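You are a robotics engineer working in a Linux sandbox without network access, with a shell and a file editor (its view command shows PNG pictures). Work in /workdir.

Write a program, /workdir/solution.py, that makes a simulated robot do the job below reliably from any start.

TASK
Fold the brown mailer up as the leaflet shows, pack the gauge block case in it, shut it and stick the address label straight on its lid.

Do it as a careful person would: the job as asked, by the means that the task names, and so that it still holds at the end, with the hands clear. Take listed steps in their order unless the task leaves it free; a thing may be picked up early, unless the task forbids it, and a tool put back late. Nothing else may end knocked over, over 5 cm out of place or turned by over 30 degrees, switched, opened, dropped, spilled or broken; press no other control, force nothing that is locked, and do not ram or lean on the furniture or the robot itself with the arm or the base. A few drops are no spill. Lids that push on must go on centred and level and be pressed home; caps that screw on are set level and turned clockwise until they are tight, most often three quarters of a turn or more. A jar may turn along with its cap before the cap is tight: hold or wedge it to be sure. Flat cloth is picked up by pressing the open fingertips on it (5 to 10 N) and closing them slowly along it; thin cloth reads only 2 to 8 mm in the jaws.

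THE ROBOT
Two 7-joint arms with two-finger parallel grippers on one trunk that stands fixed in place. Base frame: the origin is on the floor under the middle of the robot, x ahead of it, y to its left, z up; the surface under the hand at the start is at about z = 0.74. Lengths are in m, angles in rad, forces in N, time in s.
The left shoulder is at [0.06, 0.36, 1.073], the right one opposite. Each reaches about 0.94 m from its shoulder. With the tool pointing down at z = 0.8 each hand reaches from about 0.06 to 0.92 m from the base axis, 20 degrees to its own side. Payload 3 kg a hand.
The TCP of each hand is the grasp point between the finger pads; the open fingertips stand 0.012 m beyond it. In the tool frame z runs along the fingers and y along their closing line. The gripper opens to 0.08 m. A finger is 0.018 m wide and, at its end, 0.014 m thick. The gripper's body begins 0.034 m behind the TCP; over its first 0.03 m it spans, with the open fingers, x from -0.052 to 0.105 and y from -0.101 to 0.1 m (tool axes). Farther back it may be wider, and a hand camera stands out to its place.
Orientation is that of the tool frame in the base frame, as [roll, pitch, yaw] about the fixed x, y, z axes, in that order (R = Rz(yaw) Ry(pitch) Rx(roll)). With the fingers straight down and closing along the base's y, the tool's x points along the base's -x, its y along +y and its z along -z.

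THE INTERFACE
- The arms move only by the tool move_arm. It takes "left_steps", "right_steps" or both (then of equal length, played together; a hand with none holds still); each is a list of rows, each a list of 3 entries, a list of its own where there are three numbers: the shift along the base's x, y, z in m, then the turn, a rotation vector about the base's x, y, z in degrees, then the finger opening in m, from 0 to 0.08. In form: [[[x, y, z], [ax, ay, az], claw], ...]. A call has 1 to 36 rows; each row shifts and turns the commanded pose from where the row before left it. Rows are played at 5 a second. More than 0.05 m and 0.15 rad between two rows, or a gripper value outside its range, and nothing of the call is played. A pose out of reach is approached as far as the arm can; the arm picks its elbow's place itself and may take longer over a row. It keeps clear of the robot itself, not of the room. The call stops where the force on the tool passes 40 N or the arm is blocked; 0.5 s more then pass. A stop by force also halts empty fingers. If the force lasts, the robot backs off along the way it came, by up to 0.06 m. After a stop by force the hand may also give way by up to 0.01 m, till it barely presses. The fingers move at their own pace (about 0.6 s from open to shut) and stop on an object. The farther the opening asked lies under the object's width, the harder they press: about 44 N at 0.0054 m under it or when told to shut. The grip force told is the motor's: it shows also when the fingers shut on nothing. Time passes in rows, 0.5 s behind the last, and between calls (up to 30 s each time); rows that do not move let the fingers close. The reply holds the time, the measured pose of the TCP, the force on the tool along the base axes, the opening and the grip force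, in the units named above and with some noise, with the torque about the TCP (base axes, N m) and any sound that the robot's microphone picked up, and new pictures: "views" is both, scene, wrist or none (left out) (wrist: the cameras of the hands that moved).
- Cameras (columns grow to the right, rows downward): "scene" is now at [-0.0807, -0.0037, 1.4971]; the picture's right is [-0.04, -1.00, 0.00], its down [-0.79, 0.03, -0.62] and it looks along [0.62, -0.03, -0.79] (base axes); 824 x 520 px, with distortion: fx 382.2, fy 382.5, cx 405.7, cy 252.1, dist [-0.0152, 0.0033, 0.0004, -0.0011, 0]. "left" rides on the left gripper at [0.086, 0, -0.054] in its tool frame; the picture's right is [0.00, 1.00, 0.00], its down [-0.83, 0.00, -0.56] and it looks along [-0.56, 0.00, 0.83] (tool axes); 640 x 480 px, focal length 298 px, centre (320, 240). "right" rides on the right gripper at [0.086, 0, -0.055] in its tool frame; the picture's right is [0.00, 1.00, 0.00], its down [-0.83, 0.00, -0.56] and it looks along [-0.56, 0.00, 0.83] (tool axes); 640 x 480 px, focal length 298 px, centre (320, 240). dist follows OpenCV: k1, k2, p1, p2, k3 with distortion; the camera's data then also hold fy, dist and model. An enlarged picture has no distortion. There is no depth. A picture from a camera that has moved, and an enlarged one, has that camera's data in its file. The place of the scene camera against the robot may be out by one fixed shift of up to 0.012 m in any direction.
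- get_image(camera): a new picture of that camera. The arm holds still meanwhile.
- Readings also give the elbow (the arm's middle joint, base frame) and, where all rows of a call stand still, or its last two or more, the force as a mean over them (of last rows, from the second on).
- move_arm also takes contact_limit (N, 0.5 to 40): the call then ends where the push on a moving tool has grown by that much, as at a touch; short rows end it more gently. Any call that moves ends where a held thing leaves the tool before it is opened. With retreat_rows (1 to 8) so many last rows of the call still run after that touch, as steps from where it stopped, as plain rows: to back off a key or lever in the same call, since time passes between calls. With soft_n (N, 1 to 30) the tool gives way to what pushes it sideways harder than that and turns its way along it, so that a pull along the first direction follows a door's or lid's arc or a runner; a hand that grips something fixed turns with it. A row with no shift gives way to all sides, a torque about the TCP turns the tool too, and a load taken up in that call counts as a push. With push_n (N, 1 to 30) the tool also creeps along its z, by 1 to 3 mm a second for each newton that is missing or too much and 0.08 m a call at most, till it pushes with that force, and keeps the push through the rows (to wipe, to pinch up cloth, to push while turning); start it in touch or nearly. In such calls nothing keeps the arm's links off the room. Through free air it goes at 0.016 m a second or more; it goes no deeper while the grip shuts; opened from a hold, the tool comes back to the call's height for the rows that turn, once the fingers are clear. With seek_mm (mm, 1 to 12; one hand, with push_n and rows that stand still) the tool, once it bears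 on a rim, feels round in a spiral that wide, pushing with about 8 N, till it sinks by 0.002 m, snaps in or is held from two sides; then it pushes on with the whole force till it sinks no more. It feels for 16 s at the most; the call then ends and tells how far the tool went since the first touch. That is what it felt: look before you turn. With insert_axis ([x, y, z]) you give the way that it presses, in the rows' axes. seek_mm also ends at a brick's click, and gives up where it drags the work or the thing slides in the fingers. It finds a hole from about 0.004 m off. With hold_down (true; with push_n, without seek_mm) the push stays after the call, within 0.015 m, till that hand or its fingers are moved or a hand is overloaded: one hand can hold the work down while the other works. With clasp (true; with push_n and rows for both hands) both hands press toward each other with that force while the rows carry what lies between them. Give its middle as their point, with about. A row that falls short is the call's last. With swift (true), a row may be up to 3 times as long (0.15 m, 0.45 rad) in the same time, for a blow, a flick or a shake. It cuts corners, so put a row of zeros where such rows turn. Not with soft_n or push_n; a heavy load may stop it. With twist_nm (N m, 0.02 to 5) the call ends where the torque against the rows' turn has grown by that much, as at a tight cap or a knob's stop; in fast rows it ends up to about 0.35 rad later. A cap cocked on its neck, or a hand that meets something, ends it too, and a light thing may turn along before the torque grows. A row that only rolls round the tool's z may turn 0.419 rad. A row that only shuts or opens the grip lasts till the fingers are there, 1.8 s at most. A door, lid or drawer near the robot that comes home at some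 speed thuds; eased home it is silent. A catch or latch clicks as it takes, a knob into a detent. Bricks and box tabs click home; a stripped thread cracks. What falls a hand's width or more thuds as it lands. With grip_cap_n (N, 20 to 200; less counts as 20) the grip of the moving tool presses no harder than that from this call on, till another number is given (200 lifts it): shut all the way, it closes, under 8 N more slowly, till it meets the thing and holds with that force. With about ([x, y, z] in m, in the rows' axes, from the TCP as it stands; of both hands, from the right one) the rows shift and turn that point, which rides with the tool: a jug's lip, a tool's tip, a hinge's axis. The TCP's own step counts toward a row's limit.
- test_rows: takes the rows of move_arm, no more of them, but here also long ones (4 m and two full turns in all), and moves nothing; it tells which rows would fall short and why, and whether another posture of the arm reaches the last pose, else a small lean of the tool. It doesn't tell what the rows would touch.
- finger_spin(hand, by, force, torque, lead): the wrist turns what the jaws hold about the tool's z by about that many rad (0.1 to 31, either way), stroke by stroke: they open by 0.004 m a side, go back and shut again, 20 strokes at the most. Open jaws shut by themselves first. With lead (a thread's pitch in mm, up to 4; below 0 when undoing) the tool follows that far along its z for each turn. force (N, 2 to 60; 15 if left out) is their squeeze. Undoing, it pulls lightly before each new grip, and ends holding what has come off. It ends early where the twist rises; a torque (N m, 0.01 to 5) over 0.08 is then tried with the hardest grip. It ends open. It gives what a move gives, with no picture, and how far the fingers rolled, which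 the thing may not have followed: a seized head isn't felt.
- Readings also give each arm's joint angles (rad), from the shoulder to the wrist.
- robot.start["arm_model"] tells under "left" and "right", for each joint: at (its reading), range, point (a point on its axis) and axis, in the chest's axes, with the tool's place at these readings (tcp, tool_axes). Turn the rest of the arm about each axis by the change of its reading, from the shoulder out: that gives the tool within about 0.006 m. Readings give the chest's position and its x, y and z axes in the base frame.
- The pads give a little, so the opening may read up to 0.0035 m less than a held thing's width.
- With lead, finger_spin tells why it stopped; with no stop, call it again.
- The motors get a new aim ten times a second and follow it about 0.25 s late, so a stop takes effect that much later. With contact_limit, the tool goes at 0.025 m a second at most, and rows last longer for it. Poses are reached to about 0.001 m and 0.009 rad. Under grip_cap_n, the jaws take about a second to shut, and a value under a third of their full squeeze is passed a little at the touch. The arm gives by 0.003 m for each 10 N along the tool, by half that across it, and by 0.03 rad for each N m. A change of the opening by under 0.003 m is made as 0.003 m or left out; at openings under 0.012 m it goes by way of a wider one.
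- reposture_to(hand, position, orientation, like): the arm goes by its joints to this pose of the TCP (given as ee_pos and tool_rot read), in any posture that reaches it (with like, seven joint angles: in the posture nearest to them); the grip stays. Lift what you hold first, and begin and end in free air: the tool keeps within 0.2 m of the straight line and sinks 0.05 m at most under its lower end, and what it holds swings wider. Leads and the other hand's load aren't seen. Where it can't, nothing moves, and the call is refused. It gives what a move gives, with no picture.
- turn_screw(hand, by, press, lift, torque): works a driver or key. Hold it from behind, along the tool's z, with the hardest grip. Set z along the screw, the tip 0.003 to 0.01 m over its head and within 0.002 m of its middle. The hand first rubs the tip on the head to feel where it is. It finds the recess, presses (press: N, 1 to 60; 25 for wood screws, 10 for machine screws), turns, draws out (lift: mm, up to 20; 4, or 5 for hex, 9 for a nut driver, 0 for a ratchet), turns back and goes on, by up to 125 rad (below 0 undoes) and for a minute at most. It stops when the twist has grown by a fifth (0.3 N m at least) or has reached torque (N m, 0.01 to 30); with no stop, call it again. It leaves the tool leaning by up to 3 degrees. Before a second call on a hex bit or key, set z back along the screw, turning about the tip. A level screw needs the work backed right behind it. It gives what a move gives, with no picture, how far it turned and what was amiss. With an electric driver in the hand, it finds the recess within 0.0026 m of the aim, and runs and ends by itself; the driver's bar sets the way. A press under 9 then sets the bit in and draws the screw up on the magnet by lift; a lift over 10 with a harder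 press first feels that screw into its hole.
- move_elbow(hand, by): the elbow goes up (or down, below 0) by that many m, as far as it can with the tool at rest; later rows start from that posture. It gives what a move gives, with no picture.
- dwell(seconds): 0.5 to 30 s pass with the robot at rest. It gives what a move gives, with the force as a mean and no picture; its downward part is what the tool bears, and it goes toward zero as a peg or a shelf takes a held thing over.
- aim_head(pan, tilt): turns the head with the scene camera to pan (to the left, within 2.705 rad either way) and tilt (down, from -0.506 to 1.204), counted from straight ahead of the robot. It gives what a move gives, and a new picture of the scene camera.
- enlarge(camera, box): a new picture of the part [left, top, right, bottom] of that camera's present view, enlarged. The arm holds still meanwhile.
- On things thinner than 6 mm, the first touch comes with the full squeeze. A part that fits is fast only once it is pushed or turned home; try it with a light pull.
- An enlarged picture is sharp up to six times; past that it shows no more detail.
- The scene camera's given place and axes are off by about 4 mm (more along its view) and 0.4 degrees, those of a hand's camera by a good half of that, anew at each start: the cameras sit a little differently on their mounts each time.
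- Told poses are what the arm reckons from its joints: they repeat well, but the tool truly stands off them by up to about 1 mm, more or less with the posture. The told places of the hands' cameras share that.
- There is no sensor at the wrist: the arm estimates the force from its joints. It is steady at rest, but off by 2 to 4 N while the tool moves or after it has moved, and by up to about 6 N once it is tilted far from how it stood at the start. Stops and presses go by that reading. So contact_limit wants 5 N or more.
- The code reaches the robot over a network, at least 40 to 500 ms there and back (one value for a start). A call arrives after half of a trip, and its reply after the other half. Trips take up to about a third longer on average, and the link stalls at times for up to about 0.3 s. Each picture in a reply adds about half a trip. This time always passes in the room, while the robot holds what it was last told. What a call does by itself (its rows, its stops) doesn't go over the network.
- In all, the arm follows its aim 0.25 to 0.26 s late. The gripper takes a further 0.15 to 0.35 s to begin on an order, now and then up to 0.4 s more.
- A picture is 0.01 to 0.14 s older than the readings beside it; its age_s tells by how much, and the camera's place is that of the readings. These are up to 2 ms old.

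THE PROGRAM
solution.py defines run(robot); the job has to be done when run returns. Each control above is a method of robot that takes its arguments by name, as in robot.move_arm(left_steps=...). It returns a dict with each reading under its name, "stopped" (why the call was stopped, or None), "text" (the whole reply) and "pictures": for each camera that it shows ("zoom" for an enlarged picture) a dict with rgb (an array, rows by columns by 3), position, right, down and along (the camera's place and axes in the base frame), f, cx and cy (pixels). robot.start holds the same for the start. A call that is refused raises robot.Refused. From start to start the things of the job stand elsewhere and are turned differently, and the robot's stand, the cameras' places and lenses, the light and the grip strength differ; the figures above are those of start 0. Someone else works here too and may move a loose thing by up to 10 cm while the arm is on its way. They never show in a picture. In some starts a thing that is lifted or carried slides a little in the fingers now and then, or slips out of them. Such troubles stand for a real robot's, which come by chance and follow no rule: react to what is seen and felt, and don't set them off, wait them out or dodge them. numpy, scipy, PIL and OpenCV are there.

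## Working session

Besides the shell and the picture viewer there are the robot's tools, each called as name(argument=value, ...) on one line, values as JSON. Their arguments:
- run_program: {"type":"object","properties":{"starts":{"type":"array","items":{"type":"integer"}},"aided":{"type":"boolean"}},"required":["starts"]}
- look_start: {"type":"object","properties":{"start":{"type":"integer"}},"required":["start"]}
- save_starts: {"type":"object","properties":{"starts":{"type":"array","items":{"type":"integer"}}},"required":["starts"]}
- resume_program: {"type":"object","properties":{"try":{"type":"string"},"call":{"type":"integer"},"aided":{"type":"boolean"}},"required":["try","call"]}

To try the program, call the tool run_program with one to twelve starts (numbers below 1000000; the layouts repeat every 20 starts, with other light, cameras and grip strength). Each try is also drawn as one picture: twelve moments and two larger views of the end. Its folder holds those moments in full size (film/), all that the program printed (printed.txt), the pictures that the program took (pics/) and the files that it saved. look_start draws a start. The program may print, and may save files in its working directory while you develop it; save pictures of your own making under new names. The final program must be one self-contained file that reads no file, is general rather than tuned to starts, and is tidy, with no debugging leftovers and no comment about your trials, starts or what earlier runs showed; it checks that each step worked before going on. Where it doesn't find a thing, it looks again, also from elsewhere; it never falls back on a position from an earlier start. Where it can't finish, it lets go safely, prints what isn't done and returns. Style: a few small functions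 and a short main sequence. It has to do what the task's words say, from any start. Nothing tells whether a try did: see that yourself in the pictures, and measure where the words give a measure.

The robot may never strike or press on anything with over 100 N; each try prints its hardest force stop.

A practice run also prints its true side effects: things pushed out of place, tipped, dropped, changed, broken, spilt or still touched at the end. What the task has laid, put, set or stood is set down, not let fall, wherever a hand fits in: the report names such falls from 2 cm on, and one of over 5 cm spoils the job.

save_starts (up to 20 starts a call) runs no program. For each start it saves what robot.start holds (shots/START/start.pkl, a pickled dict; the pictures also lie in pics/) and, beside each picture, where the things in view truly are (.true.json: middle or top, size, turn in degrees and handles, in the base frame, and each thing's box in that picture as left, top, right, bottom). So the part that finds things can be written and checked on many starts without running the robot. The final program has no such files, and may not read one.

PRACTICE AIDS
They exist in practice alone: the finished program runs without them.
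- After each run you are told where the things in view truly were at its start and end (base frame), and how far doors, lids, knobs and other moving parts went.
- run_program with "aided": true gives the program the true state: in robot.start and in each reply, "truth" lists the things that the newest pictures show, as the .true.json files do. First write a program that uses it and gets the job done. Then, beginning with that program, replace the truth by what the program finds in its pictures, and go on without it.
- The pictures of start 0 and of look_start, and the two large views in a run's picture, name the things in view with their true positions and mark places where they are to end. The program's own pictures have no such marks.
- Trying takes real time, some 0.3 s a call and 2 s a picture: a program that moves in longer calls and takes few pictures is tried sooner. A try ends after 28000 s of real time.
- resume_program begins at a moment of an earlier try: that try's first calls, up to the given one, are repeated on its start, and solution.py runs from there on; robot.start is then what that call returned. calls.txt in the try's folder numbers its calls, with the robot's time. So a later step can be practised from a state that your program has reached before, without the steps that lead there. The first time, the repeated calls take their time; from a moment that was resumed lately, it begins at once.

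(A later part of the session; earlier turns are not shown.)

```bash
cd /workdir; cat src/40_fold.py src/45_job.py
```

```text
# ---------------------------------------------------------------- hand poses on the mailer

def holding(x, y, R, opening, z=CARD):
    """The lowest edge of the fingertips on this spot."""
    return tip_at((x, y, z), R, opening, (-FINGER_WIDTH / 2 * np.sign(np.round(R.as_matrix()[2, 0], 2)), 0))


def on_flap(side):
    return holding(side * 160, 0, tool(mirror(side, 0), mirror(side, 0), 27), 60)


def arc(hinge, radius, angle):
    """Distance from the mailer's middle and height of a spot on a panel hinged to the floor."""
    return hinge + radius * np.cos(np.radians(angle)), CARD / 2 + radius * np.sin(np.radians(angle))


def at_front(distance, z, x):
    """The shut fingers' face toward the front wall."""
    return tip_at((x, -distance, z), tool(180), 0, (0, FINGER_THICKNESS))


def at_side(side, distance, z):
    """The inner of the open fingers with its face toward a side wall."""
    return tip_at((side * distance, -24, z), tool(270), 48, (0, side * (FINGER_THICKNESS + 24)))


def on_front(side, angle):
    """The open fingers astride the front wall, the hand leaning out to its side."""
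    stand = turn("x", 90 - angle)
    return Pose(stand.apply([side * 52, 0, 36]) + [0, -52.5, CARD / 2], stand * tool(mirror(side, 0), mirror(side, 0), 28), 30)


def rocked(pose, angle):
    """A pose on the mailer when that is rocked back by this angle."""
    hinge = np.array([0, 52.5, CARD / 2])
    return Pose(hinge + turn("x", -angle).apply(pose.p - hinge), turn("x", -angle) * pose.R, pose.opening)


def under_lid(angle):
    """The fingers' sides under the far edge of the lid, which rises with the back wall."""
    y, z = arc(52.5, 194.5, angle)
    pose = tip_at((10, y + 1, z), tool(90, 90, np.interp(angle, [30, 90], [0, 35])), 60, (-9.5, 0))
    return pose.backed(-np.interp(angle, [12, 20, 60, 98], [30, 30, 22, 18]))


def behind_back(angle, radius):
    y, z = arc(52.5, radius, angle)
    normal = turn("x", angle).apply(-UP)
    spot = np.array([np.interp(radius, [40, 170], [-15, 10]), y, z]) + CARD / 2 * normal
    return against(spot, normal, tool(90, 90, 35), 60).moved(z=-np.interp(angle, [110, 130, 156], [0, 1, 5]))


def outside_flap(side, hinge, end, angle, radius, z):
    """A spot on the outer face of an ear or wing that swings in from the front (end -1) or back, and its normal."""
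    cos, sin = heading(angle)[:2]
    normal = np.array([side * sin, end * cos, 0])
    return np.array([side * (hinge[0] + radius * cos), end * (hinge[1] - radius * sin), z]) + CARD / 2 * normal, normal


def at_ear(side, end, angle):
    """A finger on the outer face of an ear of the front (end -1) or back wall."""
    if end < 0:
        R = tool(mirror(side, 280), mirror(side, np.interp(angle, [-45, 30], [290, 340])), 20)
        return against(*outside_flap(side, (85, 52.5), end, angle, 37, 14), R)
    camera = mirror(side, np.interp(angle, [-30, 0, 45, 90, 130], [355, 330, 300, 285, 270]))
    return against(*outside_flap(side, (85, 52.5), end, angle, 34, 26), tool(camera, camera, 28), 80, side, 10)


def over_liner(side, angle):
    """The inner finger on the liner of an upright side wall, which has rolled in by this angle."""
    cos, sin = heading(angle)[:2]
    normal, rim = np.array([side * cos, 0, sin]), heading(min(angle, 90))
    radius = np.interp(angle, [15, 30, 60, 90, 115], [35, 34, 31, 35, 36])
    spot = np.array([side * (88 - 6.7 * rim[1] - radius * sin), -24, 50.7 + 6.7 * rim[0] + radius * cos])
    return against(spot + CARD / 2 * normal, normal, tool(270), 48, side)


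def behind_side(side, angle, opening=80, lean=28):
    """The tip of the outer finger on the outer face of a side wall."""
    x, z = arc(88, 42, angle)
    return tip_at((side * (x + CARD / 2), -24, z), tool(270, mirror(side, 0), lean), opening, (0, -side * opening / 2))


def astride_side(side, z, opening, twist=0):
    return Pose(np.array([side * 85.3, -24, z]), tool(270 - side * twist), opening)


def at_wing(side, angle):
    camera = mirror(side, np.interp(angle, [30, 150], [360, 335]))
    return against(*outside_flap(side, (77, 53.5), 1, angle, 33, 116), tool(camera, camera, 35), 0, 0, 12)


def on_tuck(side, y):
    return Pose(np.array([side * 10, y, 174.0]), tool(mirror(side, 0), mirror(side, 0), 28), 35)


def outside_lid(lid, radius, tuck=None):
    """A spot on the outer face of the lid, or of its tuck flap, and its normal."""
    spot, swing = np.array([0, 52.5, 50.2]), turn("x", lid)
    if tuck is not None:
        spot, swing = spot + swing.apply([0, 0, 101.7]), turn("x", lid + tuck)
    return spot + swing.apply([0, CARD / 2, radius]), swing.apply([0, 1, 0])


def over_tuck(angle):
    """The fingertips pressing on the tuck flap's edge, so that it keels over."""
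    spot, normal = outside_lid(4 * min(angle / 20, 1), 43.5, angle)
    pose = tip_at(spot - CARD / 2 * normal + [10, 0, 0], tool(270, 270, np.interp(angle, [50, 128], [0, 42])))
    return pose.backed(np.interp(angle, [0, 70], [0.5, 1.4]) - np.interp(angle, [0, 15, 50, 90], [4, 6, 4, 1.5]))


def behind_lid(angle, gap=0):
    spot, normal = outside_lid(angle, np.interp(angle, [0, 40], [60, 50]))
    return tip_at(spot + gap * normal, tool(90, 90, np.interp(angle, [0, 45], [36, 14])), 50, (-9, 0))


def before_tuck(lid, angle, gap=0):
    spot, normal = outside_lid(lid, 34, angle)
    return tip_at(spot + gap * normal, tool(270, 270, 28), 40, (np.interp(lid + angle, [108, 128], [9, -9]), 0))


# ---------------------------------------------------------------- keeping track of things

ANYWHERE = grid(sweep(220, 900, 12), sweep(-500, 450, 12))
Thing = namedtuple("Thing", "name slabs marks contrast")
GAUGE_CASE = Thing("gauge block case", [CASE], [
    ("maroon", grid([-58, -46, 46, 58], [-17, 0, 17], [24])),
    ("yellow", grid([-26, -13, 0, 13, 26], [-9, 9], [24]))], lambda view: view.light)
WAITING_LABEL = Thing("address label", [LABEL], [
    ("white", grid([-25, 25], [-33, -16, 0, 16, 33], [FEEDER_TOP])),
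    ("dark", np.r_[grid([-48, -38, 38, 48], [0, 20, 40], [FEEDER_TOP]), grid([-40, 0, 40], [48, 68, 88], [FEEDER_TOP])])],
    lambda view: -view.light)


def find(thing, views, places=ANYWHERE, yaws=np.arange(-180, 180, 7.5), slack=1):
    """Where the thing stands; its colours are sought in the first view, its edges in all."""
    place, _ = search(views[:1], thing.marks, places, yaws)
    place, score = search(views[:1], thing.marks, place[:2] + grid(*[sweep(-15, 15, 3)] * 2), place[2] + sweep(-8, 8, 2))
    place, share = match(views, partial(placed, views, thing.slabs), place, [10, 10, 8], (8 * slack, 6, 3), thing.contrast)
    if score < 0.7 or share < 0.3 / slack:
        raise Trouble(f"the {thing.name} is not to be seen")
    return Frame(*place)


def find_near(thing, views, place, reach=24):
    return find(thing, views, place[:2] + grid(*[sweep(-reach, reach, 6)] * 2), place[2] + sweep(-20, 20, 5))


class Job:
    """What is known of the table, the mailer, the case and the label."""

    def __init__(self, robot):
        self.link = Link(robot)
        self.hands = self.link.hands
        self.errors = {camera: np.zeros(6) for camera in ("scene", *HANDS.values())}
        self.folds = dict.fromkeys(PANELS, 0.0)
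        self.box = self.case = self.label = self.room = self.scene = None
        self.shunned, self.doubted = [], {}

    def shape(self):
        return mailer_shape(self.folds)

    def mailer(self):
        return Thing("mailer", list(self.shape().values()), card_marks(self.folds), lambda view: view.pale)

    def prepare(self, paths, out=0):
        make_room(self, list(paths.items()))
        for hand in set(self.hands.values()) - set(paths):
            hand.park()
        for hand, path in paths.items():
            hand.prepare(self.box, path, out)
        hand, path = next(iter(paths.items()))
        self.approach(hand, path[0])

    def approach(self, hand, pose):
        """Brings the hand near this pose and makes sure that the mailer still stands where it stood."""
        hand.descend(pose.raised(min(pose.p[2] + 40, HOVER)))
        self.confirm(self.view(hand.name))

    def confirm(self, view):
        if outline_match(view, map(self.box.point, self.shape().values())) < 0.6:
            self.doubt("mailer", self.box)

    def recognise(self, thing, frame, hand):
        """Makes sure with this hand's camera that a small thing still stands where it was found."""
        views = [self.view(hand.name)]
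        place, share = match(views, partial(placed, views, thing.slabs), frame.place, [3, 3, 2], (10, 6, 3), thing.contrast)
        if share < 0.5 or np.abs((place - frame.place) / [7, 7, 4]).max() > 1:
            self.doubt(thing.name, frame)

    def doubt(self, name, frame):
        """Takes a thing for moved, unless it was doubted at this very place before and found there again."""
        if np.abs(frame.origin - self.doubted.get(name, np.inf)).max() > 3:
            self.doubted[name] = frame.origin
            raise Trouble(f"the {name} seems to have been moved")

    def view(self, camera):
        view = View(camera, self.link.call("get_image", camera=camera)["pictures"][camera], self.errors)
        parts = [part for hand in self.hands.values() for part in hand_parts([hand.measured()])[:2 if hand.name == camera else 6]]
        if camera != "scene":
            ahead = [part for part in parts if ((part - view.eye) @ view.axes[2]).min() > 20]
            view.hidden = cv2.dilate(view.cover(map(view.project, ahead)), np.ones((15, 15)))
        return view

    def zoom(self, centre, radius):
        """The scene camera's enlarged picture of a ball round this centre."""
        size = np.array(self.scene.light.shape[::-1])
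        half = size / size[1] * min(self.scene.picture["f"] * radius / np.linalg.norm(centre - self.scene.eye), size[1] / 2)
        middle = np.clip(self.scene.project(centre), half, size - half)
        reply = self.link.call("enlarge", camera="scene", box=np.r_[middle - half, middle + half].astype(int).tolist())
        return View("scene", reply["pictures"]["zoom"], self.errors)

    def stand_back(self):
        for hand in self.hands.values():
            hand.rise()
        for hand in self.hands.values():
            hand.park()

    def views(self):
        x, y, _ = self.box.point([0, 30, 0])
        for hand in self.hands.values():
            hand.rise()
        for hand in self.hands.values():
            hand.park(max(x, 400), y - 200 * hand.side)
        return [self.zoom(self.box.point([0, 40, 50]), 220), *map(self.view, HANDS.values())]

    def survey(self, pan, tilt):
        """Finds everything, and measures on the flat blank how the cameras truly sit."""
        self.stand_back()
        self.link.call("aim_head", pan=pan, tilt=tilt)
        self.scene = self.view("scene")
        self.box = find(self.mailer(), [self.scene])
        middle = self.box.point([0, 50, 0])
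        views = [self.zoom(middle, 220)]
        for side, hand in self.hands.items():
            for camera in (180, -90 * side, -10 * side):
                hand.prepare(Frame(), [Pose(middle + 90 * heading(camera) + 320 * UP, tool(camera), 80)])
                views.append(self.view(hand.name))
            hand.park()
        self.calibrate(views)
        self.case, self.label = self.locate(GAUGE_CASE), self.locate(WAITING_LABEL)
        self.room = Room(self.scene, [*map(self.box.point, self.mailer().slabs), *self.loose()])

    def calibrate(self, views):
        slabs, cameras = self.mailer().slabs, list(self.errors)

        def predict(values):
            errors = dict(zip(cameras, values[3:].reshape(-1, 6)))
            return [[view.project(Frame(*values[:3]).point(s), errors[view.camera]) for s in slabs] for view in views]

        guess = np.r_[self.box.place, np.zeros(18)]
        spread = np.r_[20, 20, 5, np.repeat([8, 0.4, 2, 0.25, 2, 0.25], 3)]
        values, share = match(views, predict, guess, spread, (24, 12, 6, 3))
        if share < 0.7:
            raise Trouble("the pictures of the blank do not agree")
        self.box = Frame(*values[:3])
        self.errors.update(zip(cameras, values[3:].reshape(-1, 6)))

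    def locate(self, thing):
        """Finds a small thing in an enlarged view of the scene camera, or else with the hands' cameras."""
        self.stand_back()
        self.scene = self.view("scene")
        rough, _ = search([self.scene], thing.marks, ANYWHERE, np.arange(-180, 180, 10))
        with suppress(Trouble):
            return find_near(thing, [self.zoom(np.r_[rough[:2], thing.slabs[0][0, 1, 2]], 170)], rough)
        for x, hand in product((450, 620), self.hands.values()):
            with suppress(Trouble):
                self.stand_back()
                hand.park(x, -330 * hand.side)
                return find(thing, [self.view(hand.name)])
        raise Trouble(f"the {thing.name} is not to be seen")

    def loose(self):
        return [self.case.point(CASE), self.label.point(FEEDER), self.label.point(LABEL * [1.4, 1.3, 1])]

    def follow(self, folds):
        """Has the hands at work on the mailer, which now has these folds, go by where it has slid to."""
        views, slabs = list(map(self.view, HANDS.values())), list(mailer_shape({**self.folds, **folds}).values())
        place, _ = climb(lambda p: agreement(views, p, {**self.folds, **folds}), self.box.place, [3, 3, 2], 2)
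        place, share = match(views, partial(placed, views, slabs), place, [3, 3, 2], (8, 4))
        if share > 0.35:
            self.box = Frame(*place)
            for hand in self.hands.values():
                hand.frame = self.box

    def look(self, expected={}):
        """Measures the mailer's place and folds; seeks it all over the table if it is not where it was."""
        for _ in range(4):
            place, folds, share = fit_mailer(self.views(), self.box.place, self.folds, expected)
            if share > 0.55 and np.linalg.norm(place - self.box.place) < 50:
                self.box, self.folds = Frame(*place), folds
                return
            if share < 0.55:
                self.stand_back()
                swing = 180 if self.folds["front"] < 15 else 60
                place, _ = search([self.view("scene")], card_marks(self.folds), ANYWHERE, self.box.yaw + sweep(-swing, swing, 7.5))
            self.box = Frame(*place)
        raise Trouble("the mailer is not to be seen in the shape it should have")
```

```bash
cd /workdir; cat src/50_steps.py src/55_place.py
```

```text
# ---------------------------------------------------------------- folding

SETTING_TIME = 6


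def raise_front(job):
    """The left hand lifts the front wall by friction on its edge while the right one holds the blank."""
    holder, hand = job.hands[RIGHT], job.hands[LEFT]
    hold, start = holding(45, 56, tool(0, 0, 27), 80), at_front(106, 0, -24)
    lift = [at_front(*np.add(arc(52.5, np.interp(a, [25, 45, 90], [44, 45, 46]), a), (0, 0.45)), -24) for a in sweep(4, 92, 4)]
    job.prepare({holder: [hold], hand: [start, *lift]}, out=40)
    holder.press(hold, 25, (0, -8))
    table = hand.feel_table(start)
    hand.go(at_front(106, table + 1.3, -24), at_front(101, table + 1.3, -24), at_front(96.5, table + 2, -24), step=1)
    hand.go(*lift)
    hand.go(*lift[-3:-10:-2], at_front(95, 36, -24), at_front(100, 60, -24), step=8)


def crease_front(job, top=156):
    holder, hand = job.hands[RIGHT], job.hands[LEFT]
    hold = holding(55, 88, tool(0, 0, 27), 80)
    push = [at_front(*arc(52.5, 38, a), -30) for a in sweep(job.folds["front"], top, 4)]
    start = push[0].moved(y=-16)
    job.prepare({holder: [hold], hand: [start, *push]}, out=40)
    holder.press(hold, 20, (0, -3))
    hand.descend(start)
    hand.go(*push, step=10)
    job.link.wait(SETTING_TIME)
    hand.go(*[at_front(*arc(52.5, 38, a), -30) for a in sweep(top - 4, 72, 8)], at_front(70, 80, -30), step=10)


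def crack_back(job):
    """Tips the floor up against the held back wall, so that wall and lid stay off the table."""
    holder, hand = job.hands[RIGHT], job.hands[LEFT]
    hold, grip = holding(62, 74, tool(90, 60, 14), 0), on_front(LEFT, job.folds["front"])
    first, tipped = rocked(grip, job.folds["floor"]), partial(rocked, grip.moved(z=-1).opened(ON_CARD))
    job.prepare({hand: [first.backed(60), first, tipped(0), tipped(42)], holder: [hold]}, out=40)
    hand.pinch(first, 1)
    hand.go(tipped(0), step=4)
    holder.press(hold, 22)
    hand.go(*map(tipped, sweep(2, 42, 2)))
    job.link.wait(4)
    hand.go(*map(tipped, sweep(39, 24, 3)))
    holder.go(hold.moved(18, 26, 45), hold.moved(48, 96, 125), step=20)
    hand.go(*map(tipped, sweep(21, 0, 3)))
    hand.let_go(1.5)


def crease_back(job, top=154):
    holder, hand = job.hands[LEFT], job.hands[RIGHT]
    lift = [under_lid(a) for a in sweep(job.folds["back"] - 6, 98, 3)]
    slide = [behind_back(100, r) for r in sweep(172, 38, 8)]
    push = [behind_back(a, 38) for a in sweep(103, top, 3)]
    job.prepare({holder: [on_flap(LEFT)], hand: [lift[0].moved(y=4), *lift, *slide, *push]})
    holder.press(on_flap(LEFT), 20)
    hand.descend(lift[0].moved(y=4))
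    hand.go(*lift, *slide, *push)
    job.link.wait(SETTING_TIME)
    hand.go(*[behind_back(a, 38) for a in sweep(top - 4, 75, 5)])
    hand.go(hand.here._replace(p=np.array([-15, 120, 55])), hand.here._replace(p=np.array([0, 150, 230])), step=15)


def overbend(hand, pose_at, start, top, rest):
    """Folds a flap well past square, lets the crease set and eases off."""
    hand.reach(pose_at(start))
    hand.go(*map(pose_at, sweep(start, top, 6)[1:]))
    hand.link.wait(SETTING_TIME)
    hand.go(*map(pose_at, sweep(top - 8, rest, 8)))


def fold_ear(job, side, end):
    holder, hand, pose_at = job.hands[-side], job.hands[side], partial(at_ear, side, end)
    start, top = -32 if end > 0 else -48, 154
    job.prepare({holder: [on_flap(-side)], hand: [pose_at(start).backed(60), *map(pose_at, sweep(start, top, 6))]})
    holder.press(on_flap(-side), 20)
    overbend(hand, pose_at, start, top, 80)
    hand.go(hand.here.moved(z=70), step=20)


def roll_side(job, side):
    """Curls the liner, raises the side wall round the ears, rolls the liner over them and seats its tabs."""
    holder, hand, at = job.hands[-side], job.hands[side], partial(at_side, side)
    wall, rim, liner = (job.folds[f"{hand.name} {part}"] for part in ("wall", "rim", "liner"))
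    grip, curled = on_front(-side, job.folds["front"]), rim + liner > 70
    if curled:
        roll = [behind_side(side, a) for a in sweep(max(wall - 22, 15), 91, 4)]
        roll += [behind_side(side, 91, w) for w in sweep(80, 48, 8)] + [behind_side(side, 91, 48, a) for a in sweep(28, 0, 2)]
        first = roll[0].backed(60)
    else:
        roll = [at(*arc(88, np.interp(a, [54, 110], [83, 76]), a)) for a in sweep(58, 110, 4)]
        roll += [over_liner(side, a) for a in sweep(60, 115, 5)]
        first = at(200, 0)
    close = [astride_side(side, np.interp(w, [24, 48], [36, roll[-1].p[2]]), w).moved(x=side * (4.7 - w / 2))
             for w in sweep(44, 24, 4) for _ in range(3)]
    job.prepare({holder: [grip.backed(60), grip], hand: [first, *roll, *close]}, out=40)
    holder.pinch(grip, 2)
    if curled:
        hand.reach(roll[0])
    else:
        lift_side(hand)
    job.link.clicks = 0
    hand.go(*roll)
    hand.go(*close, yielding=True)
    seat_tabs(hand)
    holder.let_go(1.5)


def lift_side(hand):
    """Curls the liner up by friction on its edge, gets a finger under it and lifts the whole flap."""
    at = partial(at_side, hand.side)
    curl = [at(*np.add(arc(141, 49, a), (0, 0.45))) for a in sweep(4, 72, 4)]
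    uncurl = [at(*arc(141, np.interp(a, [24, 68], [60, 50]), a)) for a in sweep(64, 24, 8)]
    lift = [at(*np.add(arc(88, np.interp(a, [18, 40], [101, 97]), a), (1, -17))) for a in (*sweep(20, 40, 2), *sweep(44, 60, 4))]
    table = hand.feel_table(at(200, 0))
    hand.go(at(200, table + 1.3), at(195, table + 1.3), at(190.5, table + 1.9), step=1)
    hand.go(*curl, *uncurl, at(198, 14))
    hand.go(at(188, 14), *lift[:11], step=4)
    hand.go(*lift[11:])


def seat_tabs(hand):
    """Squeezes the rolled wall and presses its rim down with the palm until both tabs click into the floor."""
    at, go, link = partial(astride_side, hand.side), partial(hand.go, yielding=True), hand.link
    go(at(24, 24), *[at(24, 16)] * 3, *[at(24, 10)] * 3, step=3)
    free = hand.force()[2]
    for push in (24, 26, 28, 30, 30, 30):
        with suppress(Trouble):
            z = 17
            for _ in range(4):
                go(at(z, 10), step=1)
                missing = push - (hand.force()[2] - free)
                if missing < 2 or link.clicks >= 2:
                    break
                z -= min(0.25 * missing, 4)
            if link.clicks >= 2:
                break
            go(*[at(z, 0)] * 5, grip_cap_n=20)
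            go(*[at(z, 0, twist) for twist in (2, 4, 2, 0, -2, -4, -2, 0)])
            go(at(z - 0.4, 0, 1), at(z - 0.6, 13, 1), at(z - 0.8, 13, 0.5), at(z - 1, 13), at(z - 0.5, 13), at(z, 13))
    go(at(24, 13), step=3, grip_cap_n=200)
    go(*[at(24, 20 if link.clicks >= 2 else 60)] * 3)
    go(hand.here.raised(90), step=15)


def fold_wing(job, side, top=162):
    holder, hand = job.hands[-side], job.hands[side]
    grip = on_tuck(-side, job.shape()["tuck"][..., 1].mean())
    path = [at_wing(side, a) for a in sweep(-24, top, 12)]
    job.prepare({holder: [grip.backed(60), grip], hand: [path[0].backed(60), *path]}, out=70)
    holder.pinch(grip, 2.5)
    overbend(hand, partial(at_wing, side), -24, top, 78)
    hand.go(hand.here.backed(60), hand.here.backed(60).moved(side * 100, 0, 100), step=20)
    holder.let_go(1.5)
    holder.go(holder.here.moved(-side * 100, 0, 30))


def fold_tuck(job, top=108):
    hand = job.hands[RIGHT]
    path = [over_tuck(a) for a in (*sweep(0, 39, 3), *sweep(43, top, 4))]
    job.prepare({hand: [path[0].backed(60), *path]})
    hand.reach(path[0].backed(8))
    hand.go(path[0], step=2)
    hand.go(*path)
    job.link.wait(SETTING_TIME)
    hand.go(*map(over_tuck, sweep(top - 8, 64, 8)))


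def shut_lid(job, peak=119):
    """The left hand swings the lid down while the right one keeps the tuck flap behind the front wall."""
    (hand, guide), lid, tuck = job.hands.values(), max(job.folds["lid"], 0), job.folds["tuck"]
    home = [behind_lid(a) for a in sweep(76, 97, 1)]
    if lid > 62 and tuck > 85:
        job.prepare({hand: [behind_lid(lid, 8).backed(60), *home]})
        hand.reach(behind_lid(lid, 8))
    else:
        lid = min(lid, 53)
        angles = sweep(lid + 3, 75, 1.5)
        swing, first = [behind_lid(a) for a in angles], before_tuck(lid + 2, tuck + 3, 5)
        tucking = [before_tuck(min(a - 2, 65), np.interp(a, [45, 58], [110, peak])) for a in angles]
        job.prepare({hand: [behind_lid(lid, 5).backed(60), *swing, *home], guide: [first.backed(60), *tucking]})
        hand.reach(behind_lid(lid, 5))
        guide.reach(first)
        job.link.play({hand: swing[:1], guide: [before_tuck(lid + 2, a) for a in sweep(tuck + 3, 110, 4)]})
        split = max(np.searchsorted(angles, 52), 1)
        job.link.play({hand: swing[:split], guide: tucking[:split]})
        job.follow({"lid": angles[split - 1] - 1.5, "tuck": 106})
        job.link.play({hand: swing[split:], guide: tucking[split:]})
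        guide.go(guide.here.moved(0, -30, 20), step=10)
    hand.go(*home)
    job.link.wait(SETTING_TIME)
    hand.go(*map(behind_lid, sweep(95, 70, 3)))
# ---------------------------------------------------------------- making room

def thinned(path, count=12):
    return [path[int(round(i))] for i in np.linspace(0, len(path) - 1, min(count, len(path)))]


def handiness(hand, path, clearance):
    """How easily the hand follows a path in the base frame and how clear of things it stays (1 is ample)."""
    path = thinned(path)
    gap = clearance(underside(hand_parts(path)), [0, 0, 0])
    return min(hand.postures([Frame().place], [path[0].raised(HOVER), *path], 1)[1][0], 1, 0.3 + gap / 35)


def handiest(options, clearance):
    """The best of these (hand, path), and its handiness."""
    merits = [handiness(*option, clearance) for option in options]
    return *options[np.argmax(merits)], max(merits)


def route(job, points, goal):
    """Frames by which the mailer, with these points, gets to the goal without brushing anything or tipping off."""
    first, last = job.box.place, goal.copy()
    last[2] = first[2] + (last[2] - first[2] + 180) % 360 - 180
    spots = (first[:2] + last[:2]) / 2 + grid(sweep(-120, 120, 20), sweep(-140, 140, 20))
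    routes = np.array([[first, [*spot, np.interp(early, [0, 1], [first[2], end])],
                        [*spot, np.interp(late, [0, 1], [first[2], end])], [*last[:2], end]]
                       for spot in spots for early, late in ((0, 0), (0, 0.5), (0, 1), (0.5, 0.5), (0.5, 1), (1, 1))
                       for end in (last[2], last[2] - 360 * np.sign(last[2] - first[2])) if abs(end - first[2]) < 225])
    legs, clearance, gaps = np.diff(routes, axis=1), job.room.clearance(job.loose()), []
    for share in sweep(0.07, 1, 0.07):
        places = routes[:, :3] + share * legs
        middles = places[..., :2] + 50 * np.moveaxis(heading(places[..., 2] + 90)[:2], 0, -1)
        footing = np.minimum(job.room.behind_edge(places), job.room.behind_edge(middles)) - 35
        gaps.append(np.minimum(clearance(points, places), 2 * footing))
    cost = (np.minimum(np.concatenate(gaps, 1) - 25, 0) ** 2).mean(1) + np.linalg.norm(legs, axis=2).sum(1) / 10
    best = routes[cost.argmin()]
    return [Frame(*a + share * (b - a)) for a, b in zip(best, best[1:]) if np.any(a != b)
            for share in sweep(0, 1, 1 / np.max(np.abs(b - a) / [8, 8, 2.5]))[1:]]


def in_nook(nook, camera, gap=0):
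    """The shut fingers at table level in an inner corner of the flat blank's outline."""
    half = np.abs(tool(camera).apply([FINGER_WIDTH / 2, FINGER_THICKNESS, 0])[:2])
    return tip_at((*nook + np.sign(nook) * (half + gap), 0), tool(camera))


def cage(job, frames):
    """The best paths for two hands that hold the flat blank by opposite corners through these frames, and their merit."""
    clearance, best = job.room.clearance(job.loose()), (None, -np.inf)
    for far, side, order in product(((134.3, 54.3), (73, 197.8)), HANDS, (1, -1)):
        nooks = np.array([(-134.3, -54.3), far])[::order] * [side, 1]
        if min(frame.R.apply([*nooks[0] - nooks[1], 0])[1] for frame in frames) < 60:
            continue
        picks = [handiest([(hand, [frames[0].pose(in_nook(nook, camera, 8)),
                                   *[frame.pose(in_nook(nook, camera, 1)) for frame in frames],
                                   frames[-1].pose(in_nook(nook, camera, 5))]) for camera in (0, 90, 180, 270)], clearance)
                 for hand, nook in zip(job.hands.values(), nooks)]
        best = max(best, ({hand: path for hand, path, _ in picks}, min(pick[2] for pick in picks)), key=lambda pair: pair[1])
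    return best


def slide_blank(job, frames):
    """Slides the flat blank along as many of these frames as the hands can manage in one go."""
    for swing in (95, 65, 40, 20):
        frames = [frame for frame in frames if abs(frame.yaw - job.box.yaw) < swing]
        paths, merit = cage(job, [job.box, *frames])
        if merit > 0.45:
            break
    for hand, path in paths.items():
        hand.prepare(Frame(), thinned(path))
    job.approach(hand, path[0])
    for hand, path in paths.items():
        table = max(hand.feel_table(path[0]), 0)
        paths[hand] = [pose.moved(z=table + 1.2) for pose in path]
        hand.go(paths[hand][0], step=1)
    job.link.play({hand: path[1:2] for hand, path in paths.items()}, 2)
    job.link.play({hand: path[1:] for hand, path in paths.items()})
    job.box = frames[-1]


CARRYING_TRAY = Pose(np.array([-35, -53, 40.0]), tool(180), 30)


def carry_tray(job, frames):
    """The left hand takes the mailer along by its front wall."""
    hand, grip = job.hands[LEFT], rocked(CARRYING_TRAY, job.folds["floor"])
    grip = job.box.pose(grip.moved(y=-40 * heading(job.folds["front"])[0]))
    path = [frame.pose(CARRYING_TRAY.moved(z=6).opened(ON_CARD)) for frame in (job.box, *frames)]
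    job.hands[RIGHT].park()
    hand.prepare(Frame(), [grip, *thinned(path)])
    job.approach(hand, grip.backed(60))
    hand.pinch(grip, 0)
    hand.go(*path, step=15)
    hand.go(hand.here.moved(z=-5.5), step=2)
    hand.let_go(0)
    job.box = frames[-1]


def better_site(job, paths, keep_off):
    """A place for the mailer where these (hand, path) are easier and clearer of things, if that is called for."""
    points = underside([part for _, path in paths for part in hand_parts(thinned(path, 40))] + job.mailer().slabs)
    paths = [(hand, thinned(path)) for hand, path in paths]
    room, tray_room = job.room.clearance(job.loose()), job.room.clearance(keep_off)

    def ease(places):
        return np.min([hand.postures(places, [path[0].raised(HOVER), *path], 1)[1] for hand, path in paths], 0).clip(-1, 1)

    def merit(places, ease):
        gap = np.minimum(room(points, places), tray_room(underside(job.mailer().slabs), places))
        askew = np.abs((places[:, 2] + 270) % 360 - 180)
        novelty = [np.abs((places - place) / [50, 50, 16]).max(1) - 0.5 for place in job.shunned]
        return np.min([ease, 0.3 + np.minimum(gap, 25) / 35, (job.room.behind_edge(places) - 45) / 30, (38 - askew) / 20, *novelty], 0)

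    def sites(fineness):
        return grid(job.room.edge + np.linspace(65, 305, 5 * fineness), np.linspace(-240, 160, 5 * fineness),
                    np.linspace(-114, -66, 3 * fineness))

    here = job.box.place[None]
    now = merit(here, ease(here))[0]
    if now > 0.55:
        return None
    places = sites(5)
    bother = np.abs(places - [*here[0, :2], -90]) @ [3e-4, 3e-4, 2e-3]
    likely = np.argsort(bother - merit(places, ndimage.zoom(ease(sites(1)).reshape(5, 5, 3), 5, order=1).ravel()))[:120:4]
    places, merits = places[likely], merit(places[likely], ease(places[likely]))
    best = np.argmax(merits - bother[likely])
    return places[best] if merits[best] > now + 0.12 else None


def make_room(job, paths, keep_off=()):
    """Moves the mailer to where these hand paths have room, if it can be moved as it is."""
    flat, tray = max(job.folds.values()) < 15, 60 < job.folds["front"] < 110 and job.folds["lid"] < 15
    for _ in range(6):
        goal = better_site(job, paths, keep_off) if flat or tray else None
        if goal is None:
            return
        points = underside(job.mailer().slabs + ([] if flat else hand_parts([CARRYING_TRAY])))
        (slide_blank if flat else carry_tray)(job, route(job, points, goal))
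        job.look()
```

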